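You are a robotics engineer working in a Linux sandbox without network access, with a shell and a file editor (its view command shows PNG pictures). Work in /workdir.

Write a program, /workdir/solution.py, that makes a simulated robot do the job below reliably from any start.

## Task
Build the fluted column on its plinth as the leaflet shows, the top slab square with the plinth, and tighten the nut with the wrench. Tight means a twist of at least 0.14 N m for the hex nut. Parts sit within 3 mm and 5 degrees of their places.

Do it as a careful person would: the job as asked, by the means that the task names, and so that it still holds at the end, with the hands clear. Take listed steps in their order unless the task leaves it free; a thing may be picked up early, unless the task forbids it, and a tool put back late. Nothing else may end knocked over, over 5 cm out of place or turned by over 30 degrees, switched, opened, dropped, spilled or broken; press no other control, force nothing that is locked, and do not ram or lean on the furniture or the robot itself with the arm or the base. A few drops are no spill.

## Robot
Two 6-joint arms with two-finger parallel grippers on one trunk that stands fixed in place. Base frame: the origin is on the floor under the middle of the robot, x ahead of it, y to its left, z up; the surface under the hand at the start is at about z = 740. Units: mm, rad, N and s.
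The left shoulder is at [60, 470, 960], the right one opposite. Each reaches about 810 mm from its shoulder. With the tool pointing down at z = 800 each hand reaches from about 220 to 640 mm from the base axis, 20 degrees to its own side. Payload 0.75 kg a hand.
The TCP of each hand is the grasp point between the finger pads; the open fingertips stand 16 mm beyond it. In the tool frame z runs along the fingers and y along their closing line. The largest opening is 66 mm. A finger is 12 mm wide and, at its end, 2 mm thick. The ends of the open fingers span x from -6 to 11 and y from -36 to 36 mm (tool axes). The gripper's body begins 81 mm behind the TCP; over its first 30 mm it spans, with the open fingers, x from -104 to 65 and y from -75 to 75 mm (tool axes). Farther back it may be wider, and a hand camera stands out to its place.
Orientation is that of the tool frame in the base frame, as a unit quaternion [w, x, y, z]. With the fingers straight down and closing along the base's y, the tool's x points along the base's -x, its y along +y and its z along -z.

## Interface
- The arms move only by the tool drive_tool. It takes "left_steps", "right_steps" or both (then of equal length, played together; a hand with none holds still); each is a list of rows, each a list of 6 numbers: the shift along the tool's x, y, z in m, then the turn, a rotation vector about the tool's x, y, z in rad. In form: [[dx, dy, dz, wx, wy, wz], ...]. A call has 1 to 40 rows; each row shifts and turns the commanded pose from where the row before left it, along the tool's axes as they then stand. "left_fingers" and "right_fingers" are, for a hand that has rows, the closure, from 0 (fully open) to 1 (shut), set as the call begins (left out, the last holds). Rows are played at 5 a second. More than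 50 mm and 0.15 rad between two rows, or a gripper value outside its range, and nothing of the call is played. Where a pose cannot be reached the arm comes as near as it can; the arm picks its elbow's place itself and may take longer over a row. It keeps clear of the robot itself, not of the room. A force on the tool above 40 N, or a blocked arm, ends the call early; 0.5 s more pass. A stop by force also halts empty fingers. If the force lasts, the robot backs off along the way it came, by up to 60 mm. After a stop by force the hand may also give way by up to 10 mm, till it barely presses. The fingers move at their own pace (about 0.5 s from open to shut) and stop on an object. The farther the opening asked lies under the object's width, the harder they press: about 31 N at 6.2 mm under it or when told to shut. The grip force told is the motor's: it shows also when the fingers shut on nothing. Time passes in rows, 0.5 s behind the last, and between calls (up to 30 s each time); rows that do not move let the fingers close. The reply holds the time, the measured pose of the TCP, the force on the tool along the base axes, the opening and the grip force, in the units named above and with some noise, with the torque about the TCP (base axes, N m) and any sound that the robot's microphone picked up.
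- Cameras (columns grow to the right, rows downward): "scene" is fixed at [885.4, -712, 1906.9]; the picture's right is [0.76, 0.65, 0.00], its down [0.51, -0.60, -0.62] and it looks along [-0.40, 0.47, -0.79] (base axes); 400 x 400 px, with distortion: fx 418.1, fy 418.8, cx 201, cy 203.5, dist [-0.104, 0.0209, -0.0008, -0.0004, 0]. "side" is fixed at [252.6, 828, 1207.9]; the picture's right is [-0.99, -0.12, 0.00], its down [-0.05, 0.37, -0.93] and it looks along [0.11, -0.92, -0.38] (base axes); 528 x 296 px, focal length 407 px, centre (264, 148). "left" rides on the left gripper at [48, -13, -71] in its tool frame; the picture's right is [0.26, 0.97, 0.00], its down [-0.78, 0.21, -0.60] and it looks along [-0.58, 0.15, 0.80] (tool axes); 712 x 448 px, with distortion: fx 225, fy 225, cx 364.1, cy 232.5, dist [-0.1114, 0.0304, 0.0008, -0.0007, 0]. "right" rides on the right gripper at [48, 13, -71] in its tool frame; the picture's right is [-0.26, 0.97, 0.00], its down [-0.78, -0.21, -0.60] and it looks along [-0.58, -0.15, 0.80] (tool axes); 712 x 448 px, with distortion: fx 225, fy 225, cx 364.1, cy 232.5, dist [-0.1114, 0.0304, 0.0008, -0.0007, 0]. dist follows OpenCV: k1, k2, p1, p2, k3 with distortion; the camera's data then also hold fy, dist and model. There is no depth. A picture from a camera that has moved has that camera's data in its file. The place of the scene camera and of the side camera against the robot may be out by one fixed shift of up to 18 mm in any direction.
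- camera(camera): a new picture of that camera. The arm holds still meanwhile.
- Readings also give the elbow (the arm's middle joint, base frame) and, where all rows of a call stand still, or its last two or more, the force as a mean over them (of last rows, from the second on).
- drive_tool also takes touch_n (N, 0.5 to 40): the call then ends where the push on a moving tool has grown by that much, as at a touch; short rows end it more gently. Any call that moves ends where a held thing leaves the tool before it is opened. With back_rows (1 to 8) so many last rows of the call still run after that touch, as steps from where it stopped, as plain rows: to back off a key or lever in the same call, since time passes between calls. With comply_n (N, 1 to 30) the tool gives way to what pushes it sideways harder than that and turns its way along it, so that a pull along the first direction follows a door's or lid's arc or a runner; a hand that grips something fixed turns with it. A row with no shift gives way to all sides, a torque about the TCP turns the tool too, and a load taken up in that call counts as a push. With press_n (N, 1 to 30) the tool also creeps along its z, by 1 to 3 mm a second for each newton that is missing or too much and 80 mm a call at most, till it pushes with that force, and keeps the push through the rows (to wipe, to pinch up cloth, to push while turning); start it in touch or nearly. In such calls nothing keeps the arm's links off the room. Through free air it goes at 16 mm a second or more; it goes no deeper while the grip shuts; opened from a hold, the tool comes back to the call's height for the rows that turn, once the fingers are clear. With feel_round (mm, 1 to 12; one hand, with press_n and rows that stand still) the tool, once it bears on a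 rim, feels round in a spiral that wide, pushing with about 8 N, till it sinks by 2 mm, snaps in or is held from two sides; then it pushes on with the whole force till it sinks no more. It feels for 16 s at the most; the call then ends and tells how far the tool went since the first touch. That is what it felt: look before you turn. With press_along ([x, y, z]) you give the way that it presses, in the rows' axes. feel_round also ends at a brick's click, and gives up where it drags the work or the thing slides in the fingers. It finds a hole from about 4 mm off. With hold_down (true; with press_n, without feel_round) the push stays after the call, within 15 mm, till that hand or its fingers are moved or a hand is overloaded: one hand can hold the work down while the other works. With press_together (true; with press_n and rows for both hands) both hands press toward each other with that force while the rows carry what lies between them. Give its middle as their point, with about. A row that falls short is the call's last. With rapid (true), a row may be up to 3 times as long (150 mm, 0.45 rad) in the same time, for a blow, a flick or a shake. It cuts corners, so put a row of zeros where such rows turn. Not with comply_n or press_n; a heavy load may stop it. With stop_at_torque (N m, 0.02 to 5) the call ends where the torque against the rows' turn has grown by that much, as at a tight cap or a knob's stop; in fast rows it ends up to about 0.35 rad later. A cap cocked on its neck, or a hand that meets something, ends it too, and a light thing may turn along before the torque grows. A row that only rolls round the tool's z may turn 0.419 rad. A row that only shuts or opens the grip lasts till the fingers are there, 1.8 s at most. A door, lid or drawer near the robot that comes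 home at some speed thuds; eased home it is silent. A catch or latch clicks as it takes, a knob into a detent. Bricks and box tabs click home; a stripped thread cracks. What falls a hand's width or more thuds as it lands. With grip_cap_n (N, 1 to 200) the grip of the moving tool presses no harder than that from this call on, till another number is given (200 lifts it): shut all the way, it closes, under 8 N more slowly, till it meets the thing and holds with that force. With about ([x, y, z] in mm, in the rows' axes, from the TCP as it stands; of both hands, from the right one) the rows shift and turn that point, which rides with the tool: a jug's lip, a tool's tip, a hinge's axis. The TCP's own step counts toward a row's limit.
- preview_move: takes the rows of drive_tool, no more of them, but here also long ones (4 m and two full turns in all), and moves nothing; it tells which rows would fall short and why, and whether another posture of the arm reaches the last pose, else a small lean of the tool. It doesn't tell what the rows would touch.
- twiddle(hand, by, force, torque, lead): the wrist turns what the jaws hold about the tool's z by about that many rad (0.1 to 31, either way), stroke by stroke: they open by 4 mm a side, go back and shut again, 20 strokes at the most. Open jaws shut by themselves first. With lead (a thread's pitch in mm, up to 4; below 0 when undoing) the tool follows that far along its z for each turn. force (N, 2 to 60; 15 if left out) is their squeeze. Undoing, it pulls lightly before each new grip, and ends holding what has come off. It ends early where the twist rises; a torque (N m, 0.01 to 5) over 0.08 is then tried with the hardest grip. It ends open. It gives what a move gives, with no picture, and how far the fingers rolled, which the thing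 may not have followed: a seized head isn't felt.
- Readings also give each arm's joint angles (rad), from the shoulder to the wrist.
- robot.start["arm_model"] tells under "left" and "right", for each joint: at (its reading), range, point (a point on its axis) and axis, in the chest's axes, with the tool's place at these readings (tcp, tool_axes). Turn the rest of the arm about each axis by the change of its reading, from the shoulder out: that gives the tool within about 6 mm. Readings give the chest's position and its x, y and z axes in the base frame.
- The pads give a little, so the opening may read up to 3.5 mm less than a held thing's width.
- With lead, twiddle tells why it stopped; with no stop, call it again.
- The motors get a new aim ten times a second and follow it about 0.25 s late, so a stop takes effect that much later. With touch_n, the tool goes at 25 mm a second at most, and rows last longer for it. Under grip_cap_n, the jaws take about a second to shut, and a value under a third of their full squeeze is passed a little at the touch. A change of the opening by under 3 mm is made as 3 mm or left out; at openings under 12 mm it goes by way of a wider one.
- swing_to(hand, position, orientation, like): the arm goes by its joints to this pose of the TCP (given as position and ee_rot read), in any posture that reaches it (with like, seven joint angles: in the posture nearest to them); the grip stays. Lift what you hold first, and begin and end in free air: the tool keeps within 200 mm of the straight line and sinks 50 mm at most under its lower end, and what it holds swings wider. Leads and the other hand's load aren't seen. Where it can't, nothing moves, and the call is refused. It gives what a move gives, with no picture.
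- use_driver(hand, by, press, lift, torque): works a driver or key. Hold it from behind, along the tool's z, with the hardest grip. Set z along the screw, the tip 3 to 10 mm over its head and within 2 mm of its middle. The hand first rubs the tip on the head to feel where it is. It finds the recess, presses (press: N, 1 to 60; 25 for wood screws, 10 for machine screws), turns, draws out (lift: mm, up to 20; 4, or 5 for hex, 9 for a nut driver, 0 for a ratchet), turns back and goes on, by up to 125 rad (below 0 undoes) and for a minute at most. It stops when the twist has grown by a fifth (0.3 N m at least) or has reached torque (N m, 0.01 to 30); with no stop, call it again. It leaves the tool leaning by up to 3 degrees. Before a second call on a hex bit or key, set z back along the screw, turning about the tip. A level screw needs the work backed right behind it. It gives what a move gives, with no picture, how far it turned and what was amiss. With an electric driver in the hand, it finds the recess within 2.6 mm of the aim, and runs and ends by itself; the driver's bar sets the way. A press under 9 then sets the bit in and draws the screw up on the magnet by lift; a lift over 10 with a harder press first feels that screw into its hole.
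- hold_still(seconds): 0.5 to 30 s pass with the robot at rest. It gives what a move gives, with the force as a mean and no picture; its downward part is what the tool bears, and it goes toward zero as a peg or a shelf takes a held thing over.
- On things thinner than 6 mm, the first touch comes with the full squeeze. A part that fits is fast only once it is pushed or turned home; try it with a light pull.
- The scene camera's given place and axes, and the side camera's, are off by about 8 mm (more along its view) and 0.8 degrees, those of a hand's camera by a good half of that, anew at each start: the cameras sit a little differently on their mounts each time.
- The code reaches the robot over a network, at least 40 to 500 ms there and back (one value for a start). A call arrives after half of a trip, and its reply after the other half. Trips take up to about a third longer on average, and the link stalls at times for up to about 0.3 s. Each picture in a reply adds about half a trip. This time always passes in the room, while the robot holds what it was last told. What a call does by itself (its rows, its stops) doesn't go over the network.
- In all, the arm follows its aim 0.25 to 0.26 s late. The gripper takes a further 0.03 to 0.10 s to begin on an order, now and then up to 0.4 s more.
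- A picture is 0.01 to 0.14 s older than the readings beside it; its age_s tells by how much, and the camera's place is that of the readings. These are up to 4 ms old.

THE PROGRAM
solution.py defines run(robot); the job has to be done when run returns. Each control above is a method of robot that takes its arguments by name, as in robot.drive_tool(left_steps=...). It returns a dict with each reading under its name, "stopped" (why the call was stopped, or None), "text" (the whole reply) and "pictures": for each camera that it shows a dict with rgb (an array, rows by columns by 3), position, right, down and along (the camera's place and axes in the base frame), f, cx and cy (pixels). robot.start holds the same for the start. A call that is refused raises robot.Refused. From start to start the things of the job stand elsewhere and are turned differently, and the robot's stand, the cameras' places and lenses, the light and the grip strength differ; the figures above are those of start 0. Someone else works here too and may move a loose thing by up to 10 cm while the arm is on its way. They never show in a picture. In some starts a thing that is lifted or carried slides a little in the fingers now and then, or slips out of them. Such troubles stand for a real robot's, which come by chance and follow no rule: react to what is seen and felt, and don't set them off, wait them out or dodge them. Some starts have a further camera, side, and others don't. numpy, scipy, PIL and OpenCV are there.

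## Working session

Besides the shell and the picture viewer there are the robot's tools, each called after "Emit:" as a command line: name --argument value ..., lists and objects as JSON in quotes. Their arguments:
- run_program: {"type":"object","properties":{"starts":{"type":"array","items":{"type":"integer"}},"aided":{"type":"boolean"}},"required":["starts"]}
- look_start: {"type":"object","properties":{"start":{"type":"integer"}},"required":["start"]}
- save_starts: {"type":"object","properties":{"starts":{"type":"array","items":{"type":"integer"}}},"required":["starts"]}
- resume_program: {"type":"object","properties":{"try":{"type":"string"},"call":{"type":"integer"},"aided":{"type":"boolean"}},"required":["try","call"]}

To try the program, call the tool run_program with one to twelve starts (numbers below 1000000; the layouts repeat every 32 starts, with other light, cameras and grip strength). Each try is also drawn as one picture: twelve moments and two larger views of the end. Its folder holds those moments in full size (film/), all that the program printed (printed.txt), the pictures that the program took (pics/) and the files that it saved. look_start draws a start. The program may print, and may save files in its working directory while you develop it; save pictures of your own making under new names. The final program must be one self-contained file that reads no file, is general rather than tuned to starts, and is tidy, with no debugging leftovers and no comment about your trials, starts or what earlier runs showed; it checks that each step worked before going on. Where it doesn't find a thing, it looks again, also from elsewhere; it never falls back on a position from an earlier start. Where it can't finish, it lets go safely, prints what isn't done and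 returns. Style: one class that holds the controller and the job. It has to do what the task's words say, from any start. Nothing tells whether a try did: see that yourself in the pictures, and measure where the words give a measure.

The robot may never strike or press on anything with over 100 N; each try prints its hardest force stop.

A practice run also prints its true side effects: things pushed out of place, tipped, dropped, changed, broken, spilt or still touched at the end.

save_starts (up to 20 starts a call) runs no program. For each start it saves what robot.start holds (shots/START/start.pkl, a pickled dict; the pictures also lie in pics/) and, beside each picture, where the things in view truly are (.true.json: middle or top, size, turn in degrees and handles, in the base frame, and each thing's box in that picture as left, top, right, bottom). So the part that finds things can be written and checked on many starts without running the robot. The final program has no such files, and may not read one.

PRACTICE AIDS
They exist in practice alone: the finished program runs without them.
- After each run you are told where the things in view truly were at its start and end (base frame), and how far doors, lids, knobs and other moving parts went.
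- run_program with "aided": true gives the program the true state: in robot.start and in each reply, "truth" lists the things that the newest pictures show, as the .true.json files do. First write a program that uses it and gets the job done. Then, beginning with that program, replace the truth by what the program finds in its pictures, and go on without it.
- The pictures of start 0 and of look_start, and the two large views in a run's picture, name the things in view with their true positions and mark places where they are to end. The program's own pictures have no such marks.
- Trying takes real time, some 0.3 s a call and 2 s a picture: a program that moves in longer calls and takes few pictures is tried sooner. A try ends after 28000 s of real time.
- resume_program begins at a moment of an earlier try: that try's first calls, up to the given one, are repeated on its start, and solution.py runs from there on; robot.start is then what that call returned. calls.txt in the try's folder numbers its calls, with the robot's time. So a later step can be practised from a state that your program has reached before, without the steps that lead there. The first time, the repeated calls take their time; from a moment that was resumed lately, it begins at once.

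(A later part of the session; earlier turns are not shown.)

```bash
cd /workdir && cat src/55_stock.py src/80_run.py; cat t122.py; cat x17.py; cat mk.sh
```

```text
    # ------------------------------------------------------------ taking stock

    def floors(self, kind, pose):
        """The heights of the table and of whatever lies under a thing at this pose."""
        points = apply(pose, kind.balls[:, :3])
        tops = [self.table]
        for thing in self.standing([part for part in self.parts if part.kind is kind])[2:]:
            if is_level(thing.pose) and distance_to(thing, at_height(points[:, :2], thing.pose[2, 3])).min() < 0:
                tops.append(top_of(thing))
        return np.unique(np.round(tops, 1))

    def credit(self, kind, fit):
        """A fit's score, less something for how deep the thing would lie in the table or in other things."""
        solids = self.standing([part for part in self.parts if part.kind is kind])
        return fit.score + 0.04 * min(clearances(apply(fit.pose, kind.mesh.points), 0.0, solids, 0).min() + 1.5, 0)

    def fit_resting(self, kind, starts, views, blockers, tilt=0.0):
        """The best fit from these poses: lying level on something if the pictures allow it, else as they have it."""
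        mesh, tilt, credit = kind.mesh, max(tilt, min(8 / kind.mesh.radius, 0.3)), functools.partial(self.credit, kind)
        rough = max((fit_on_level(mesh, pose, views, 4, 4, tilt, 0.35, (8, 5, 3), blockers, 7.0) for pose in starts), key=credit)
        free = fit_on_level(mesh, rough.pose, views, 2, 3, tilt, 0.2, (3, 2), blockers)
        poses = sorted((levelled(mesh, free.pose, floor) for floor in self.floors(kind, free.pose)),
                       key=lambda pose: gap(pose, free.pose)[0])
        flat = max((fit_on_level(mesh, pose, views, 2, 0.8, 0.0005, 0.2, (3, 2), blockers)
                    for pose in poses if gap(pose, free.pose)[0] < gap(poses[0], free.pose)[0] + 5), key=credit)
        best = flat if credit(flat) > credit(free) - 0.03 else free
        best.score = credit(best)
        return best

    def find_fixed(self, kind, known):
        """The thing of this kind that stands on the table; None if there is none."""
        fits = []
        for pose in self.survey.shapes(kind, self.table, 2, known):
            views = nearest_views(self.survey.views, apply(pose, kind.mesh.middle), 12)
            fits += [fit_on_level(kind.mesh, twin, views, 6, 3 if kind is PLINTH else 1, 0.0005, 0.1, (10, 6, 3, 2), spacing=6.0)
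                     for twin in twins(kind, pose)]
        best = max(fits, key=lambda fit: fit.score, default=None)
        self.note(kind, fits)
        return Part(kind, best.pose) if best and best.score > SEEN else None

    def find_workplace(self):
        """Finds the plinth, and the leaflet, rack and tool board that the arms have to keep clear of."""
        fixtures = [Part(LEAFLET, pose) for pose in self.survey.shapes(LEAFLET, self.table, 1, least=0.6)]
        plinth = self.find_fixed(PLINTH, fixtures)
        if not plinth:
            raise Trouble("the plinth is not to be seen")
        plinth.pose = plinth.fitted = min(alike(PLINTH, plinth.pose), key=lambda pose: abs(heading(pose)))
        self.table = plinth.pose[2, 3]
        for kind in RACK, BOARD:
            fixtures += filter(None, [self.find_fixed(kind, fixtures + [plinth])])
        self.plinth, self.parts, self.fixtures = plinth, [plinth], fixtures

    def missing(self, kind):
        return (8 if kind is STAVE else 1) - sum(part.kind is kind for part in self.parts)

    def find_loose(self, hints):
        """Adds the missing things that the pictures bear out best, from these hints: a kind and poses to start from."""
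        fits = []
        for kind, starts in hints:
            views = nearest_views(self.survey.views, apply(starts[0], kind.mesh.middle), 9)
            whole = self.fit_resting(kind, starts, views, [])
            tried = [self.fit_resting(kind, [pose], views, self.blockers()) for pose in twins(kind, whole.pose)]
            fit = max(tried, key=lambda fit: fit.score)
            fit.likeness = self.survey.likeness(kind, fit.pose, views)
            fit.score *= min(1.5 * fit.count / (whole.count + 1), 2.5 * fit.likeness + 0.4 * (kind is NUT), 1)
            fits.append((kind, fit))
            self.note(kind, tried)
        for kind, fit in sorted(fits, key=lambda pair: -pair[1].score):
            taken = clearances(apply(fit.pose, kind.balls[:, :3]), 0.0, self.standing()[2:], 1) < -2.5
            if self.missing(kind) and fit.score > SEEN and taken.mean() < 0.25:
                self.parts.append(Part(kind, fit.pose))

    def note(self, *a):
        pass

    def find_parts(self, last_seen=()):
        """Searches the table for whatever is missing, at one height after another, and where such things last were."""
        leaflet = [thing for thing in self.fixtures if thing.kind is LEAFLET]
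        upright = [(part.kind, [part.pose]) for part in last_seen if part.kind is STAVE and part.pose[2, 2] > 0.7]
        if self.missing(STAVE):
            self.find_loose(upright + [(STAVE, [pose @ rot_z(yaw) for yaw in deg([0, 45, 90, 135])])
                                       for pose in self.survey.posts(self.table, leaflet + self.parts)])
        for kinds, levels in SEARCH:
            for level in levels:
                hints = [(part.kind, [part.pose] + self.askew(part.kind) * int(self.off_axis(part.pose) < HANGING))
                         for part in last_seen if part.kind in kinds and level == levels[0]]
                for kind in filter(self.missing, kinds):
                    wooden = self.fixtures + [part for part in self.parts if LOOKS[part.kind.name][0] is WOOD]
                    known = wooden if LOOKS[kind.name][0] is WOOD and not level else leaflet
                    hints += [(kind, propped(kind, pose)) for pose in self.survey.shapes(kind, self.table + level, 3 + self.missing(kind), known)]
                self.find_loose([hint for hint in hints if self.missing(hint[0])])

    def still_there(self, part):
        """Whether the pictures leave it likely that a fitted part is in its place."""
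        kind = part.kind
        if kind is NUT and part.pose[2, 3] < self.on_plinth(ROD_TOP - NUT_HEIGHT)[2, 3]:
            return True
        views = nearest_views(self.survey.views, apply(part.pose, kind.mesh.middle), 9)
        fit = fit_on_level(kind.mesh, part.pose, views, 1.5, 2.0, 0.01, 0.3 if kind is NUT else 0.02, (4, 2), self.blockers([part]))
        fit.likeness = self.survey.likeness(kind, fit.pose, views)
        self.note(kind, [fit])
        return (fit.count < 60 or (kind is NUT and fit.score > 0.5)
                or (fit.score > (0.27 if kind in (STAVE, NUT) else 0.47) and fit.likeness > (0.6 if kind is STAVE else 0.12)))

    def check_column(self, views):
        """Finds the column again and takes from it, from the top down, the parts that are not surely there; returns them."""
        column, gone = self.column(), []
        fit = fit_on_level(joined([(part.kind.mesh, part.pose) for part in column], self.plinth.pose), self.plinth.pose,
                           nearest_views(views, self.plinth.pose[:3, 3], 12), 1.5, 0.2, 0.0005, 0.02, (6, 3, 2), spacing=6.0)
        if fit.score < 0.25:
            raise Trouble("the plinth is not to be seen")
        change, self.parts = fit.pose @ inv(self.plinth.pose), column
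        for part in column:
            part.pose, part.fitted = change @ part.pose, change @ part.fitted
        for kind in LEAFLET_ORDER[:0:-1]:
            gone += [part for part in self.parts if part.kind is kind and not self.still_there(part)]
            self.parts = [part for part in column if part not in gone]
            if any(part.kind is kind for part in self.parts):
                break
        return gone

    def take_stock(self, views):
        """Finds anew where everything is, from pictures of the whole table."""
        self.survey, last_seen = Survey(views), self.loose() + self.lost
        if self.plinth:
            last_seen += self.check_column(views)
        else:
            self.find_workplace()
        self.find_parts(last_seen)
        for kind in LEAFLET_ORDER[1:]:
            for part in self.loose(kind):
                self.note_if_seated(part)
            if self.loose(kind) or self.missing(kind):
                break
        self.lost = [part for part in last_seen if self.missing(part.kind)]
        self.snug &= any(part.kind is NUT for part in self.column())
        self.survey.forget_pictures()

    def inspect_nut(self, nut):
        """Finds from close by how the nut lies, which the pictures from above are too coarse for."""
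        views = self.look_round(apply(nut.pose, NUT.mesh.middle), 90, 3, (40, 70))
        leans = [rot_z(way) @ rot_y(deg(tilt)) @ rot_z(deg(yaw)) @ shift(*-NUT.mesh.middle)
                 for tilt, count in ((0, 1), (30, 6), (55, 10), (85, 12))
                 for way in np.arange(count) * 2 * np.pi / count for yaw in (0, 30)]
        for attempt in range(2):
            middle = shift(*apply(nut.pose, NUT.mesh.middle))
            fit = self.fit_resting(NUT, [middle @ lean for lean in leans], views, self.blockers([nut]))
            nut.pose = fit.pose
        if fit.score < 0.42:
            raise Trouble("the nut is not where it was expected")
        if nut.pose[2, 2] < 0:
            nut.pose = nut.pose @ shift(*2 * NUT.mesh.middle) @ rot_x(np.pi)
        return fit

    def return_spanner(self):
        carry = self.bring(self.loose(SPANNER)[0], [([shift(z=LIFT) @ self.spanner_home] * 2 + [self.spanner_home], 0)])
        self.lower(carry.hand, self.spanner_home)

    # ------------------------------------------------------------ the job as a whole

    def spanner_is_home(self):
        if self.spanner_home is None:
            return True
        return any(part.in_hand is None and np.less(gap(part.pose, self.spanner_home), (25, 0.2)).all() for part in self.loose(SPANNER))

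    def steps_left(self):
        """What is still to do, in the leaflet's order: in words, the kind of thing that it takes, and how."""
        methods = {BASE_RING.name: self.fit_base_ring, STAVE.name: self.fit_stave, STRAP.name: self.fit_strap, NUT.name: self.start_nut}
        steps = [(f"fit the {kind.name}", kind, methods.get(kind.name, functools.partial(self.fit_top_ring, kind)))
                 for kind in LEAFLET_ORDER[1:] for count in range(self.missing(kind) + len(self.loose(kind)))]
        steps += [("run the nut down", NUT, self.run_nut_down)] * (not self.snug)
        steps += [("tighten the nut", SPANNER, self.tighten)] * (not self.tight)
        return steps + [("put the spanner back", SPANNER, self.return_spanner)] * (not self.spanner_is_home())

    def free_hand(self, hand):
        """After a step went wrong: backs the hand out, sets down what it still holds, and parks it."""
        load = self.held[hand]
        if load:
            self.reply = self.robot.hold_still(seconds=1.0)
            if self.width(hand) < 4:
                load.pose, load.in_hand, self.held[hand] = self.tool(hand) @ load.in_hand, None, None
                self.parts.remove(load)
                self.lost.append(load)
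        elif self.width(hand) >= 4 and self.reply[hand + "_finger_force"] > 2:
            self.fingers(hand, self.width(hand) + 12, rest=3, grip_cap_n=200)
        with suppress(Trouble):
            self.withdraw(hand)
        if self.held[hand]:
            with suppress(Trouble):
                self.unload(hand)
        self.park(hand)
        if self.held[hand]:
            raise Trouble(f"the {load.kind.name} could not be set down")
        self.fingers(hand, OPEN, grip_cap_n=200)

    def free_hands(self):
        for hand in sorted(SIDE, key=lambda hand: self.tool(hand)[2, 3]):
            self.free_hand(hand)

    def advance(self):
        """Does the next step, looking over the table first if anything is in doubt."""
        if not self.calibrated:
            self.take_stock(self.calibrate())
        elif self.in_doubt:
            self.free_hands()
            self.take_stock(self.tour(scatter=1.0))
        self.in_doubt, before = False, self.steps_left()
        if not before:
            return
        words, kind, step = before[0]
        if not self.loose(kind) and step != self.run_nut_down:
            raise Trouble(f"no {kind.name} is to be seen")
        step()
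        if [words for words, _, _ in self.steps_left()] == [words for words, _, _ in before]:
            self.setbacks += 1
            print(f"Could not {words} this time.")
        else:
            self.setbacks = 0

    def build(self):
        for attempt in range(MOST_STEPS):
            if not (self.steps_left() or self.in_doubt) or self.setbacks > MOST_SETBACKS or self.reply["t"] > MOST_SECONDS:
                break
            try:
                self.advance()
            except Trouble as trouble:
                self.setbacks, self.in_doubt = self.setbacks + 1, True
                print(f"Looking again, because {trouble}.")
        for attempt in range(3):
            with suppress(Trouble):
                self.free_hands()
                break
        left = dict.fromkeys(words for words, _, _ in self.steps_left())
        print("Not done: " + ", ".join(left) + "." if left else "The column is built and its nut is tight.")


def run(robot):
    ColumnBuilder(robot).build()
from t74 import *
for s in sys.argv[1:]:
    run='017_start'+s;L=open(f'runs/{run}/log.txt').read().splitlines()
    i0=next(i for i,l in enumerate(L) if re.search(r'check\s+spanner',l));ch=[int(L[i0].split()[0]),int(L[i0+1].split()[0])]
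    b,v0=at(run,ch[0]);_,v1=at(run,ch[1]);sp=b.loose(SPANNER)[0];old=at(run,ch[1]+0)[0].loose(SPANNER)[0].pose
    P0=sp.pose;sp.pose=sp.pose@shift(z=1.8);b.check(sp,[v0],2,.7);f=b.check(sp,[v0,v1],1.2,1.5);print(s,'check %.2f'%f.score,six(inv(P0)@sp.pose).round(1))
    ih=None;watch=False;rest=sp.pose
    for l in L[i0+2:]:
        if 'Looking' in l or 'let_go' in l: break
        if ' gauge ' not in l: continue
        n=int(l.split()[0]);S=[v.n for v in at.__defaults__[1][run][0]]
        b,v=at(run,n);h=next(h for h in SIDE if b.held[h]);p=b.held[h]
        V=[v] if v.hand==h else [at(run,S[S.index(n)-1])[1],v]
        if ih is None:
            Sx=at.__defaults__[1][run][0];prev=[x for x in Sx if x.n==ch[1]][0]
            oldpose=float(0);T=pickle.load(open(f'runs/{run}/track.pkl','rb'));t=[t for t in T if t['n']>ch[1] and t['opt'].get(h+'_fingers')==1][0]
            ih=inv(forward(h,t['q']))@rest;ih[1,3]=p.in_hand[1,3]
        p.in_hand=ih;it=iter(V);b.picture=lambda hand:next(it);b.watcher=OTHER[h] if len(V)>1 else None;b.face=lambda *a,**k:False;b.tool=lambda hand:V[0].tools[hand]
        f=b.gauge(h);J=inv(b.on_plinth(STRAP_TOP))@b.load_pose(h);t=[t for t in V[-1].truth if 'spanner' in t['name']]
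        print('  ',n,'%.2f'%f.score,six(inv(ih)@p.in_hand).round(1),'z %.1f tilt %.1f'%(J[2,3],np.degrees(np.arccos(J[2,2]))),'| old',re.search(r'score (\S+).*moved (\[.*?\])',l).groups(),t and (t[0]['tilt']));ih=p.in_hand
def run(robot):
    r=Counted(robot);r.cap=2200;b=ColumnBuilder(r);b.G=np.eye(4);job_spies();print(os.getcwd())
    guarded(b,b.build)
#!/bin/bash
# mk.sh "starts A" "starts B" : two dry runs side by side, from the neck ring on unless ALL=1
timeout 560 python3 t65.py $1 > v/m1.txt 2>&1 &
sleep 3; timeout 560 python3 t65.py $2 > v/m2.txt 2>&1; wait
if [ -n "$ALL" ]; then cat v/m1.txt v/m2.txt | cut -c1-${W:-420}; else cat v/m1.txt v/m2.txt | sed -E 's/^([0-9]+ \[[^]]*\]).*\| NR/\1 NR/; s/\[The column is built and its nut is tight.\]/OK/' | cut -c1-${W:-330}; fi
```

```bash
cd /workdir && cat t74.py && time python3 t122.py 171 182 169 2>&1 | cut -c1-200; grep -n "def fit_pose" -A75 src/25_mesh.py | head -150
```

```text
from dev import *
exec(open('devlog.py').read())
import re
def at(run,n,V=None,cache={}):
    if run not in cache: cache.clear();cache[run]=(shots(run),pickle.load(open(f'runs/{run}/shots.pkl','rb')))
    V,S=cache[run];i=[s['n'] for s in S].index(n)
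    ck=max(int(f.split('_')[-1][:-4]) for f in glob.glob(f'runs/{run}/ck_*.pkl') if int(f.split('_')[-1][:-4])<n)
    if ck==0: ck=min(c for c in (int(f.split('_')[-1][:-4]) for f in glob.glob(f'runs/{run}/ck_*.pkl')) if c)
    b=load(None,f'runs/{run}/ck_{ck}.pkl');b.parts=[];b.held={h:None for h in SIDE}
    for nme,P,ih,h,ft in S[i]['parts']:
        p=Part(KINDS[nme],P);p.in_hand=ih;p.fitted=ft;b.parts.append(p)
        if h: b.held[h[0]]=p
    b.plinth=b.parts[0];import copy;return b,copy.copy(V[i])
if __name__=='__main__':
  for s in sys.argv[1:]:
    run='015_start'+s;step=None
    for l in open(f'runs/{run}/log.txt'):
        if l.startswith('----'): step=l.split("['")[-1].split("'")[0]
        if ' let_go ' in l and 'stave' not in step:
            n=int(l.split()[0]);b,v=at(run,n);P=[p for p in b.loose() if b.off_axis(p.pose)<10]
            if not P: continue
            p=P[0];v.move(inv(b.sight(v)))
            f=best_fit(p.kind.mesh,[p.pose],[v],[1.2,1.2,1.5,.02,.02,.04],b.blockers([p]))
            print(s,n,p.kind.name,'score %.2f n%d'%(f.score,f.count),six(inv(p.pose)@f.pose).round(1),l.split('TRUE')[-1].strip())
171 check 0.68 [-0.3  0.   0.4 -0.1 -0.  -0.1]
   1152 0.52 [ 2.3  0.6  7.5 -1.3 -4.3  1.5] z 8.0 tilt 3.1 | old ('0.61', '[-0.3  0.7 -2.4  3.4  1.8  0.2]') 2
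   1156 0.67 [ 0.1  0.1 -4.4  1.3  5.3  1. ] z 1.6 tilt 2.8 | old ('0.66', '[ 0.1  0.3 -0.4 -0.6  0.2  0.2]') 2
   1160 0.61 [-0.  -0.3  3.5 -0.9 -2.2  0. ] z 4.5 tilt 3.4 | old ('0.55', '[ 0.2  0.2  4.  -0.8 -1.8  0.3]') 4
   1171 0.59 [-0.2 -1.2  2.5 -0.3 -1.2 -0.7] z 3.5 tilt 2.3 | old ('0.56', '[-0.5 -1.5  3.  -1.6 -1.2 -0.9]') 2
   1174 0.66 [-0.1  0.2 -0.1 -0.1 -0.3  0. ] z 2.9 tilt 0.7 | old ('0.57', '[-0.1  0.6 -0.6  2.2 -0.3  0.2]') 1
   1177 0.66 [ 0.2  1.   0.4  0.2 -0.4  0.5] z 2.0 tilt 2.9 | old ('0.58', '[ 0.1 -0.3  1.1  0.  -0.6  0. ]') 2
   1181 0.63 [ 0.1  0.4  2.3 -0.3 -1.1  0.4] z 12.8 tilt 2.7 | old ('0.58', '[ 0.3  0.8  1.9  0.2 -1.6  0.5]') 3
   1185 0.67 [-0.  -0.8  0.6  1.  -0.8 -0.4] z 1.3 tilt 2.3 | old ('0.60', '[ 0.1  0.5 -0.  -0.4 -0.   0.2]') 2
   1191 0.69 [ 0.   0.1 -0.6  0.1  0.2  0. ] z 1.0 tilt 2.0 | old ('0.62', '[ 0.6  0.2 -0.2  1.2 -0.8 -0. ]') 1
   1194 0.63 [ 0.4  2.4 -1.1  0.5  0.4  1.2] z 1.3 tilt 3.0 | old ('0.58', '[-0.1  0.9 -1.5  1.6  0.4  0.5]') 1
   1197 0.61 [-0.3 -0.6 -1.2  0.4  1.1 -0. ] z 1.4 tilt 4.3 | old ('0.55', '[-0.5  0.4 -1.1 -0.2  1.8  0.3]') 1
   1200 0.59 [ 0.   0.3 -0.2  1.5 -0.2  0.2] z 0.2 tilt 2.4 | old ('0.51', '[-0.7 -1.8 -0.  -3.9  0.9 -0.5]') 1
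   1203 0.59 [-0.1 -0.9  2.2 -1.3 -1.1 -0.2] z 1.1 tilt 1.3 | old ('0.55', '[ 0.5  0.7  2.8  1.6 -1.9  0.4]') 2
   1207 0.64 [ 0.  -0.2  1.   1.1 -0.8 -0.7] z 11.1 tilt 0.9 | old ('0.60', '[-0.1 -1.   1.2 -0.4 -0.5 -0.9]') 2
182 check 0.59 [ 0.9  0.6 -1.5 -1.5  0.6  0.7]
   1207 0.66 [ 1.5 -0.4  0.5  0.8 -0.1 -1. ] z 9.7 tilt 2.0 | old ('0.45', '[  0.   -3.    2.  -14.6   1.8  -1.5]') 2
   1211 0.63 [ 0.  -0.1 -0.   0.1 -0.1 -0.1] z 7.8 tilt 1.7 | old ('0.50', '[-0.5  0.5 -1.1 -5.9  3.1  1.1]') 2
   1218 0.58 [-0.1 -0.2  2.2 -0.3 -1.2 -0.1] z 2.8 tilt 19.1 | old ('0.42', '[-0.1 -0.3  2.9 -2.2 -0.8 -0.2]') 19
   1224 0.56 [ 0.  -0.4  4.5 -1.5 -2.6 -0.3] z 5.0 tilt 20.4 | old ('0.45', '[-0.5 -2.2  3.7 -0.6 -2.4 -1.4]') 22
   1228 0.56 [-0.1 -0.4  4.2  0.7 -3.  -0.2] z 5.5 tilt 21.9 | old ('0.53', '[-0.4  0.7  4.6 22.1 -7.2  0.3]') 22
   1233 0.54 [ 0.3  1.7  5.  -0.7 -2.6  0.8] z 4.1 tilt 3.4 | old ('0.52', '[-0.1  0.9  5.2  0.3 -3.6  0.3]') 4
   1237 0.54 [ 0.1 -0.5  4.9 -1.5 -2.7 -0.2] z 11.4 tilt 4.0 | old ('0.48', '[ 0.5 -0.4  4.4 -0.  -2.8 -0.1]') 4
   1241 0.55 [ 0.   0.1 -0.8  1.5 -0.3 -0.1] z 0.4 tilt 2.6 | old ('0.50', '[ 0.2  0.2 -0.6  0.1  0.1  0.1]') 1
   1246 0.49 [-0.3 -0.9  5.4 -0.5 -2.7 -0.5] z 5.1 tilt 3.8 | old ('0.44', '[-0.3 -1.   5.   2.4 -3.3 -0.6]') 4
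   1250 0.51 [ 0.1  0.8  4.3 -0.2 -2.2  0.6] z 7.2 tilt 5.5 | old ('0.53', '[ 0.5  1.5  1.2 -0.7 -1.1  0.9]') 4
   1255 0.49 [-0.5 -2.5  3.4 -1.6 -2.8 -1.1] z 4.8 tilt 6.9 | old ('0.48', '[ 0.2  0.1  5.1 -1.1 -2.8  0.1]') 5
   1258 0.51 [-0.   0.8  1.2  1.6 -1.4  0. ] z 4.1 tilt 3.9 | old ('0.52', '[-0.7 -2.7  2.3 -0.7 -1.  -1.2]') 3
169 check 0.67 [ 0.2 -1.7  0.9 -1.4  0.7 -0.3]
   691 0.47 [ 1.9 -0.2 12.5 -1.9 -7.2  0.5] z 13.2 tilt 6.4 | old ('0.55', '[-0.2  0.1  0.1 -5.8  0.8  0. ]') 2
   695 0.50 [-1.   2.4 -9.8  1.8  8.3  1.6] z 1.5 tilt 3.7 | old ('0.63', '[ 0.3  1.1 -1.4  6.4  0.2  0.7]') 2
   700 0.53 [ 2.5 -2.9  4.8  0.  -3.3 -0.7] z 2.8 tilt 2.8 | old ('0.55', '[ 0.1 -0.3  2.5  0.2 -1.6 -0.2]') 3
   705 0.60 [ 0.3  1.2  2.9  1.  -2.1  0.5] z 2.9 tilt 2.2 | old ('0.56', '[ 0.3  0.2  1.6 -5.6  0.5  0.3]') 2
   708 0.55 [-0.2 -0.6 -1.6  0.3  0.4 -0.4] z 5.1 tilt 4.2 | old ('0.53', '[-0.8 -1.8  0.5 -4.1 -0.3 -1.3]') 4
   712 0.54 [-0.4 -1.3  5.9 -1.7 -2.4 -0.3] z 13.9 tilt 7.5 | old ('0.55', '[-0.  -1.8  7.5  5.6 -7.1 -0.6]') 8
   717 0.56 [-0.2 -1.4  7.6 -0.7 -3.9 -0.7] z 4.8 tilt 1.0 | old ('0.53', '[ 0.6  1.6 -0.4 -2.3  2.6  0.8]') 0
   727 0.57 [ 0.1 -0.   0.5 -0.1 -0.6  0. ] z 7.6 tilt 4.1 | old ('0.58', '[-0.1  0.5  0.5  5.6 -2.4  0.1]') 4
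   730 0.56 [ 0.4  1.4 -1.1  0.5  1.2  0.7] z 5.8 tilt 2.4 | old ('0.55', '[-0.1 -0.4 -1.6 -2.5  2.2 -0. ]') 0
   733 0.61 [-0.1  0.8 -5.2  0.5  1.5  0.4] z 0.9 tilt 0.7 | old ('0.60', '[ 0.2  0.8  0.6  2.3 -0.7  0.5]') 2
   736 0.60 [-0.1  0.2 -0.1  1.3 -0.5 -0.1] z 0.8 tilt 1.2 | old ('0.59', '[ 0.1  0.3 -0.7  0.8  0.3  0.1]') 1
   739 0.63 [ 0.2  0.7 -1.3  0.6  0.8  0.4] z 0.6 tilt 1.2 | old ('0.60', '[-0.   0.2 -1.   0.8  0.5  0.2]') 1
   743 0.61 [-0.3 -1.   1.1  0.1 -0.7 -0.6] z 7.6 tilt 2.3 | old ('0.58', '[-0.7 -0.8  1.3 -4.7 -0.8 -0.9]') 2
   747 0.58 [ 0.  -0.2  0.8 -1.   0.   0. ] z 1.5 tilt 2.0 | old ('0.57', '[ 0.9  0.5 -0.7  4.7 -1.4  0.3]') 4
   753 0.61 [ 0.4  1.6  2.9  0.7 -2.9  0.6] z 6.5 tilt 2.6 | old ('0.57', '[ 0.1  0.8  3.7  1.6 -3.3  0.3]') 3
   757 0.55 [ 1.2  1.4  4.2 -0.7 -2.   1. ] z 5.6 tilt 4.6 | old ('0.55', '[ 1.6  0.5  5.9 -6.1 -3.   0.5]') 8
   761 0.57 [-1.1 -2.4  6.5 -2.2 -3.7 -1.4] z 6.7 tilt 1.7 | old ('0.56', '[-2.  -1.2  4.9 -1.7 -1.4 -0.7]') 3
   765 0.62 [-0.5 -0.7  3.5 -1.7 -2.4 -0.4] z 15.2 tilt 2.9 | old ('0.59', '[-0.2  0.1  4.4  1.5 -3.2 -0.2]') 3
   772 0.59 [ 0.5  0.2  0.5  0.2 -0.1  0.2] z 0.4 tilt 1.6 | old ('0.57', '[ 1.  -0.1 -1.  -1.8  1.2  0.4]') 1
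   780 0.61 [-0.2  0.1  0.4 -0.2 -0.6  0. ] z 2.9 tilt 1.1 | old ('0.60', '[-0.2  0.1  1.7  2.3 -1.5  0.1]') 2
   783 0.56 [ 0.6  2.6  0.6  1.2 -0.3  1.7] z 3.2 tilt 1.2 | old ('0.52', '[ 0.4  1.7 -0.7 -3.2  0.7  1.3]') 1
   786 0.58 [ 0.4  2.3 -0.8 -0.1  0.   1.3] z 2.7 tilt 2.0 | old ('0.58', '[ 0.1  1.5  0.9 -3.5  0.3  1. ]') 1
   794 0.62 [-0.6 -3.4  0.4 -0.3  0.  -1.9] z -156.0 tilt 5.2 | old ('0.57', '[-0.7 -2.4  0.4  0.4 -0.1 -1.5]') 2
143:def fit_pose(mesh, pose, views, spread, reaches=(6, 3), blockers=(), spacing=4.0, carrier=None):
144-    """Moves the mesh until its edges lie on the pictures' edges.
145-
146-    spread: how far (mm, rad, in the mesh's own axes) the pose may be off, or a matrix of six such ways.
147-    With a carrier, the pose is in that hand's axes.
148-    The score (0 to 1) is the share of its visible edges that the pictures bear out; support also counts how many they are."""
149-    spread, spacing = np.diag(spread) if np.ndim(spread) == 1 else spread, min(spacing, mesh.radius / 5)
150-    change, score, normal, count = np.zeros(6), 0.0, np.eye(6), 0
151-    for reach in reaches:
152-        slopes, places, weights = [], [], []
153-        for view in views:
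154-            here = (view.tools[carrier] if carrier else np.eye(4)) @ pose @ twist_pose(spread @ change)
155-            other = OTHER[view.hand]
156-            edges = visible_edges(view, mesh, here, spacing, [*blockers, (hand_mesh(round(view.widths[other])), view.tools[other])])
157-            if len(edges.points):
158-                moved = [view.project(apply(here, edges.points + 0.2 * axis)) - edges.pixels for axis in np.eye(3)]
159-                slope = np.einsum("knj,nj->nk", moved, edges.across) / 0.2
160-                slopes.append(np.c_[slope, np.cross(edges.points, slope)] @ spread)
161-                found = edge_candidates(view, edges, reach)
162-                places.append(found[0])
163-                weights.append(found[1])
164-        if not slopes:
165-            break
166-        slope, places, weights, step = np.vstack(slopes), np.vstack(places), np.vstack(weights), np.zeros(6)
167-        for width in np.geomspace(reach * 0.55, max(0.7, reach * 0.2), 7):
168-            miss, counts, _ = nearest_edges(places, weights, slope @ step, width)
169-            weighted = slope.T * counts / (2.0 * width ** 2 + 1)
170-            normal = weighted @ slope + np.eye(6)
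171-            step += np.linalg.solve(normal, weighted @ miss - change - step)
172-        change += step
173-        score, count = nearest_edges(places, weights, slope @ step, 0.9)[2].mean(), len(slope)
174-    return Record(pose=pose @ twist_pose(spread @ change), score=score, count=count, support=(score - 0.2) * count,
175-                  doubt=np.sqrt(np.diag(spread @ np.linalg.inv(normal) @ spread.T)))
176-
177-
178-def spread_about(pivot, spread):
179-    """The matrix for fit_pose of a spread that is given in the axes of pivot, a pose in the mesh's own."""
180-    R, arm = pivot[:3, :3], np.cross(pivot[:3, 3], pivot[:3, :3].T).T
181-    return np.block([[R, arm], [np.zeros((3, 3)), R]]) * spread
182-
183-
184-def joined(things, pose):
185-    """One mesh, in the axes of this pose, of several (mesh, pose)."""
186-    return make_mesh(*[(apply(inv(pose) @ place, mesh.points), mesh.triangles) for mesh, place in things])
187-
188-
189-def best_fit(mesh, poses, views, spread, blockers=(), carrier=None):
190-    """The best of the fits that start from these poses."""
191-    rough = [fit_pose(mesh, pose, views, spread, (12, 6, 3), blockers, 7.0, carrier) for pose in poses]
192-    return fit_pose(mesh, max(rough, key=lambda fit: fit.support).pose, views, spread, (4, 3), blockers, 4.0, carrier)
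193-
194-
195-def fit_on_level(mesh, pose, views, across, up, tilt, yaw, reaches, blockers=(), spacing=4.0):
196-    """fit_pose with a spread in level axes about the mesh's middle."""
197-    pivot = inv(pose) @ shift(*apply(pose, mesh.middle))
198-    return fit_pose(mesh, pose, views, spread_about(pivot, [across, across, up, tilt, tilt, yaw]), reaches, blockers, spacing)
199-
200-
201-def levelled(mesh, pose, floor):
202-    """The nearest pose at which one of the mesh's axes is upright and its origin's level, or else its lowest point, is on the floor."""
203-    axis = np.abs(pose[2, :3]).argmax()
204-    T, lean = pose.copy(), np.cross(pose[:3, axis] * np.sign(pose[2, axis]), UP)
205-    T[:3, :3] = Rotation.from_rotvec(unit(lean) * np.arcsin(np.linalg.norm(lean))).as_matrix() @ pose[:3, :3]
206-    T[:3, 3] += apply(pose, mesh.middle) - apply(T, mesh.middle)
207-    return shift(z=floor - min(apply(T, mesh.points)[:, 2].min(), T[2, 3])) @ T
208-
209-
210-def is_level(pose):
211-    return np.abs(pose[2, :3]).max() > 0.9997
real	0m32.267s
user	0m31.386s
sys	0m0.856s
```

```bash
cd /workdir && cat src/30_parts.py
```

```text
# ---------------------------------------------------------------- the parts

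@functools.lru_cache(maxsize=None)
def hand_mesh(width):
    return make_mesh(*[loft(finger_sections(width, side)) for side in (-1, 1)], block(-24, 24, -75, 75, -110, -75),
                     block(-35, 35, -35, 35, -220, -110))


def placed(part, pose):
    return apply(pose, part[0]), part[1]


def bulge(reach, radius):
    return [(reach - radius * (1 - np.cos(a)), radius * (1 + np.sin(a))) for a in np.linspace(-np.pi / 2, np.pi / 2, 9)]


STAVE_LENGTH, COLLAR, STAVE_HALF = 162.0, 125.3, 6.3
SHAFT_OUTLINE = np.array([(0, 11.4), (0, -11.4), (9.7, -15.6), (11.3, -10.6), (12.3, -5.3), (12.6, 0), (12.3, 5.3),
                          (11.3, 10.6), (9.7, 15.6)]) - [STAVE_HALF, 0]
TENON_OUTLINE = np.array([(0, 11.4), (0, -11.4), (7, -14.4), (8.45, -9.8), (9.35, -4.9), (9.65, 0), (9.35, 4.9),
                          (8.45, 9.8), (7, 14.4)]) - [STAVE_HALF, 0]
# Level axes of a stave that lies on its front or its back, and how far below its middle the fingertips go then.
LYING = [(rot_y(np.pi / 2), 4.0), (rot_y(-np.pi / 2), 5.4)]
PLINTH_TOP, STEP_TOP, BOSS_TOP, ROD_TOP, SLOT_RADIUS = 24.0, 28.0, 47.0, 210.0, 35.3
TENON_TOP, COLLAR_TOP = STEP_TOP + STAVE_LENGTH, STEP_TOP + COLLAR
NUT_HEIGHT, NUT_HALF, PITCH, HEAD_HEIGHT = 6.5, 6.5, 1.25, 5.8
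HANDLE = rot_z(deg(166.2)) @ shift(y=3.25)
ROUND = 16
BOARD_TOP, RAIL_TOP, PEG_TOP, RAILS, PEG = 5.0, 17.0, 18.5, (-20, 60), shift(25, -75)


def spanner_mesh():
    """The origin is where the nut sits in the open jaw, whose mouth faces along x."""
    outer = [(8.8, 7.5), (7.2, 10.5), (2.9, 13.1), (-3.3, 13.9), (-9.5, 12.2), (-15, 5.8), (-16.5, -3), (-12.5, -10.8),
             (-6.3, -14.8), (0.4, -14.7), (5.8, -11.9), (9.4, -7.6)]
    inner = [(9, 6.6), (6, 6.6), (2, 6.6), (-2, 6.6), (-4.8, 6.6), (-7.9, 2.8), (-7.9, -2.8), (-5.2, -6.6), (-3, -6.6),
             (1, -6.6), (6, -6.6), (9.4, -6.6)]
    head = loft([[(*i, 0), (*i, HEAD_HEIGHT), (*o, HEAD_HEIGHT), (*o, 0)] for i, o in zip(inner, outer)])
    handle = loft([[(x, half * y, HEAD_HEIGHT / 2 + 1.5 * z) for y, z in circle(1, 12)]
                   for x, half in ((15, 8.7), (33, 6.85), (85, 5.65), (125, 5.3), (142, 6.1))])
    eye = turned([(7.35, -1.8), (10.1, -1.8), (10.1, 7.6), (7.35, 7.6)], count=20)
    return make_mesh(head, placed(handle, HANDLE), placed(eye, HANDLE @ shift(151.15, -0.25)))


def plinth_mesh():
    corner = 1 / np.cos(np.pi / 8)
    boss = turned([(28.4 * corner, STEP_TOP), (28.4 * corner, 42), (26.2 * corner, BOSS_TOP - 0.3)], False, 8, np.pi / 8)
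    rod = turned([(3.7, BOSS_TOP), (3.7, 192.9), (4, 193), (4, ROD_TOP - 1), (3, ROD_TOP)], False, 16)
    strips = [placed(block(60.5, 74.7, -52, 52, 1, 15.2), rot_z(k * np.pi / 2)) for k in range(4)]
    return make_mesh(block(-60.2, 60.2, -60.2, 60.2, 1, PLINTH_TOP), turned([(41.2, PLINTH_TOP), (41.2, STEP_TOP)], False),
                     boss, rod, *strips)


def grasps(point, closing, width, steepest, cost=0.0, beyond=0.0, lowest=None, on=shift()):
    """Holds with the fingertips at this point, the tool leaning about the closing line.

    Their lower corner goes no deeper than the level lowest, which is the point's unless given.  All is in the axes of on."""
    holds = []
    for lean, flip in itertools.product(deg(np.arange(-steepest, steepest + 1, 10)), (-1, 1)):
        steep, rise = min(abs(lean), 1.4), max(TIP_HALF * abs(np.sin(lean)) - (0 if lowest is None else point[2] - lowest), 0)
        tip = frame(point, -UP, np.multiply(closing, flip)) @ shift(z=-rise) @ rot_y(lean) @ shift(z=beyond * abs(np.sin(lean)))
        holds.append(Record(tool=on @ tip @ shift(*-TIP), width=width, lean=lean, cost=cost + 0.6 * steep ** 2 + 0.8 * np.clip(lean - 0.3, 0, 1.1)))
    return holds


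def tug(width, lowest_tip, steepest, on, skew=0.0):
    """Holds for dragging a lying part.  Fingers that come askew open wider, and swing the part into line as they close."""
    opening = (width + 2 * TIP_HALF * abs(np.sin(skew))) / np.cos(skew)
    return Record(swing=on @ rot_z(skew) @ inv(on), lift=2.0,
                  grasps=grasps((0, 0, lowest_tip), (0, 1, 0), opening, steepest, 3 * abs(skew), on=on @ rot_z(skew)))


def press(top):
    """Holds for dragging a lying part by pressing the fingertips on it, just under this pose."""
    return Record(swing=shift(), lift=-4.0,
                  grasps=[hold for yaw in deg(np.arange(0, 180, 30)) for hold in grasps((0, 0, 1.5), (0, 1, 0), 6.0, 50, 4.0, on=top @ rot_z(yaw))])


def ring_kind(name, mesh, inner, outer, height, level, lowest, rounding=None, turns=ROUND):
    rim = circle((inner + outer) / 2, 20)
    balls = np.c_[at_height(rim, height / 2), np.full(20, np.hypot(outer - inner, height) / 2)]
    body = solid(shift(z=height / 2), (outer, outer, height / 2), outer if rounding is None else rounding, outer - inner)
    holds = [hold for rise, cost in ((0, 0), (3.5, 4))
             for hold in grasps(((inner + outer) / 2, 0, level + rise), (1, 0, 0), outer - inner, 50, cost, lowest=lowest + rise)]
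    return Record(name=name, mesh=mesh, solids=[body], balls=balls, height=height, turns=turns, inner=inner, outer=outer, grasps=holds)


def stave_grasps():
    """By the tenon's faces; by its edges, also askew; and by the shaft's edges from the front or the back."""
    holds = grasps((-1.5, 0, 152), (1, 0, 0), 9.6, 70) + grasps((0.7, 0, 152), (0, 1, 0), 28.8, 130, cost=7.5, beyond=3.5)
    for skew in deg([-20, 20]):
        askew = grasps((0, 0, 0), (0, 1, 0), 27.0, 80, cost=9.5, beyond=8.0, on=shift(0.7, 0, 152) @ rot_z(skew))
        holds += [hold for hold in askew if abs(hold.lean) > 0.8]
    for (lying, depth), (along, cost) in itertools.product(LYING, ((81, 2.0), (22, 3.5))):
        holds += grasps((0, 0, -depth), (0, 1, 0), 31.2, 40, cost, on=shift(z=along) @ lying)
    return holds


# turns: in how many ways a part can lie turned about its z and look the same.
BASE_RING = ring_kind("base ring", make_mesh(turned([(42.3, 0), *bulge(57.8, 7.7), (49.2, 15.5), (49.2, 19.6), (42.3, 19.6)])),
                      42.3, 57.8, 20.0, 4.0, 2.0)
NECK_RING = ring_kind("neck ring", make_mesh(turned([(39.4, 0), *bulge(49.4, 4.7), (39.4, 9.4)])), 39.4, 49.4, 10.0, 2.5, 1.8)
FLARED_RING = ring_kind("flared ring", make_mesh(turned([(39.3, 0), (45.5, 0), (55, 13.5), (55, 15.8), (39.3, 15.8)])),
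                        39.3, 55.0, 16.0, 9.0, 7.0)
SLAB = ring_kind("top slab", make_mesh(pierced(circle(57.2 * np.sqrt(2), 4, -np.pi / 4), 39.3, 14, 12)),
                 39.3, 57.2, 14.0, 6.0, 5.0, rounding=0.0, turns=4)
SLAB.balls = np.vstack([SLAB.balls, np.c_[circle(66, 4, np.pi / 4), [7] * 4, [16] * 4]])
SLAB_TOP = COLLAR_TOP + NECK_RING.height + FLARED_RING.height + SLAB.height
STAVE = Record(
    name="stave", height=STAVE_LENGTH, turns=1,
    mesh=make_mesh(loft([at_height(SHAFT_OUTLINE, 0), at_height(SHAFT_OUTLINE, COLLAR),
                         at_height(TENON_OUTLINE, COLLAR + 0.2), at_height(TENON_OUTLINE, STAVE_LENGTH)])),
    solids=[solid(shift(z=COLLAR / 2), (STAVE_HALF, 14.8, COLLAR / 2), 3), solid(shift(-1.5, 0, 143.6), (4.8, 12.8, 18.4), 1)],
    balls=np.array([(0, y, z, 9) for y in (-7, 7) for z in np.linspace(8, 154, 8)], float),
    grasps=stave_grasps(),
    tugs=[tug(31.2, -depth, 60, shift(z=along) @ lying, skew) for lying, depth in LYING for along in (15, 62, 110) for skew in deg([0, -40, 40])]
    + [press(shift(z=along) @ lying @ shift(z=STAVE_HALF)) for lying, depth in LYING for along in (30, 78, 115)])
STRAP_TOP = SLAB_TOP + 5
STRAP = Record(
    name="strap", height=5.0, turns=2, mesh=make_mesh(pierced([(52, -14), (52, 14), (-52, 14), (-52, -14)], 4.3, 4.8, 4)),
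    solids=[solid(shift(z=2.5), (52, 14, 2.5))],
    balls=np.array([(x, y, 2.5, 7.5) for x in np.linspace(-45, 45, 6) for y in (-7, 7)]),
    grasps=[hold for x in (0, -14, 14) for hold in grasps((x, 0, 0.6), (0, 1, 0), 28.0, 50, abs(x) / 7)],
    tugs=[tug(28.0, 0.6, 50, shift(x)) for x in (36, 47)]
    + [tug(28.0, 0.6, 50, shift(x), skew) for x in (0, 15, 30) for skew in deg([-50, -35, 35, 50])]
    + [press(shift(x, 0, 4.8)) for x in (0, 30)])
NUT = Record(
    name="nut", height=NUT_HEIGHT, turns=6, solids=[solid(shift(z=3.2), (7, 7, 3.2), 7)], balls=np.array([(0, 0, 3.2, 7.0)]),
    mesh=make_mesh(pierced(circle(NUT_HALF / np.cos(np.pi / 6), 6, -np.pi / 6), 4, NUT_HEIGHT - 0.2, 4)),
    grasps=grasps((0, 0, 1.0), (1, 0, 0), 2 * NUT_HALF, 50),
    tugs=[Record(swing=shift(), lift=2.0, grasps=grasps((x, 0, 2.0), (0, 1, 0), 15.0, 80, x, lowest=0)) for x in (0, 2.5)])
SPANNER = Record(
    name="spanner", height=HEAD_HEIGHT, turns=1, mesh=spanner_mesh(),
    solids=[solid(shift(-3.5, 0, 3), (13.5, 14.5, 3), 13), solid(HANDLE @ shift(88, 0, 3.5), (74, 7, 3))],
    balls=np.c_[apply(HANDLE, [(x, 0, 3.5) for x in np.linspace(0, 152, 9)]), [15, 10, 8, 8, 8, 8, 8, 8, 11]],
    grasps=[hold for x, cost in ((75, 0.5), (92, 0)) for hold in grasps(apply(HANDLE, (x, 0, -1.0)), HANDLE[:3, 1], 12.5, 50, cost)])
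PLINTH = Record(
    name="plinth", turns=4, height=PLINTH_TOP, mesh=plinth_mesh(),
    solids=[solid(shift(z=7.5), (75, 52, 7.5)), solid(shift(z=7.5), (52, 75, 7.5)), solid(shift(z=12), (60, 60, PLINTH_TOP - 12)),
            solid(shift(z=BOSS_TOP / 2), (27.8, 27.8, BOSS_TOP / 2), 22), solid(shift(z=ROD_TOP / 2), (4, 4, ROD_TOP / 2), 4)])
ROD_TIP = make_mesh(turned([(4, SLAB_TOP - 8), (4, ROD_TOP - 1), (3, ROD_TOP)], False, 16))
BOARD = Record(
    name="tool board", turns=1, height=BOARD_TOP,
    mesh=make_mesh(block(-45, 45, -100, 100, 1, BOARD_TOP), *[block(-42.5, 42.5, y - 5, y + 5, BOARD_TOP, RAIL_TOP) for y in RAILS],
                   placed(turned([(4.7, BOARD_TOP), (4.7, PEG_TOP), (2.2, PEG_TOP), (2.2, 23)], False, 12), PEG)),
    solids=[solid(shift(), (45, 100, BOARD_TOP)), solid(PEG, (4.7, 4.7, PEG_TOP), 4.7), solid(PEG, (2.2, 2.2, 23), 2.2),
            *[solid(shift(y=y), (42.5, 5, RAIL_TOP)) for y in RAILS]])
RACK = Record(name="rack", turns=2, height=30.0, mesh=make_mesh(block(-125, 125, -60, 60, 1, 30)), solids=[solid(shift(), (126, 61, 30))])
LEAFLET = Record(
    name="leaflet", turns=2, height=0.0,
    mesh=make_mesh(loft([at_height([(-x, -210), (x, -210), (x, 210), (-x, 210)], z) for x, z in ((96, 1), (1, 265))])),
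    solids=[solid(shift(side * (53 - half), 0, 132) @ rot_y(-side * 0.345) @ shift(z=length - 143), (half, 214, length))
            for side in (-1, 1) for half, length in ((7, 143), (30, 95))])
SHAFT, CAPITAL = solid(shift(z=TENON_TOP / 2), (43, 43, TENON_TOP / 2), 43), solid(shift(z=SLAB_TOP - 12), (58, 58, 18))
LEAFLET_ORDER = [PLINTH, BASE_RING, STAVE, NECK_RING, FLARED_RING, SLAB, STRAP, NUT]
TOP_RINGS = LEAFLET_ORDER[3:6]
# Tightening drags the top of the column round a little, so slab and strap are laid this far ahead.
DRAG = deg(2.5)
# A part's place on the plinth, and how far off it may seem when it is seated: along x, y and z (mm), tilt and turn (degrees).
SEATS = {BASE_RING.name: (shift(z=PLINTH_TOP), [2.2, 2.2, 1.3, 1.05, 12]),
         STAVE.name: (shift(SLOT_RADIUS, 0, STEP_TOP), [3, 5.5, 8, 2.5, 11]),
         NECK_RING.name: (shift(z=COLLAR_TOP), [3, 3, 3, 3.5, 12]),
         FLARED_RING.name: (shift(z=COLLAR_TOP + NECK_RING.height), [3, 3, 3, 3.5, 12]),
         SLAB.name: (shift(z=SLAB_TOP - SLAB.height) @ rot_z(DRAG), [3, 3, 3, 3, 4.5]),
         STRAP.name: (shift(z=SLAB_TOP) @ rot_z(np.pi / 2 + DRAG), [3.5, 3.5, 4, 4, 3]),
         NUT.name: (shift(z=ROD_TOP - 4.7), [2.5, 2.5, 3, 12, 31])}
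TABLE_TOP, ROBOT_STAND = solid(shift(450, 0, -50), (900, 1100, 50)), solid(shift(-50, 0, 801), (228, 620, 31))
UNSEEN = Record(solids=[solid(shift(450, 0, 850), (900, 1100, 110)), solid(shift(800, 0, 850), (230, 1100, 165))])
```

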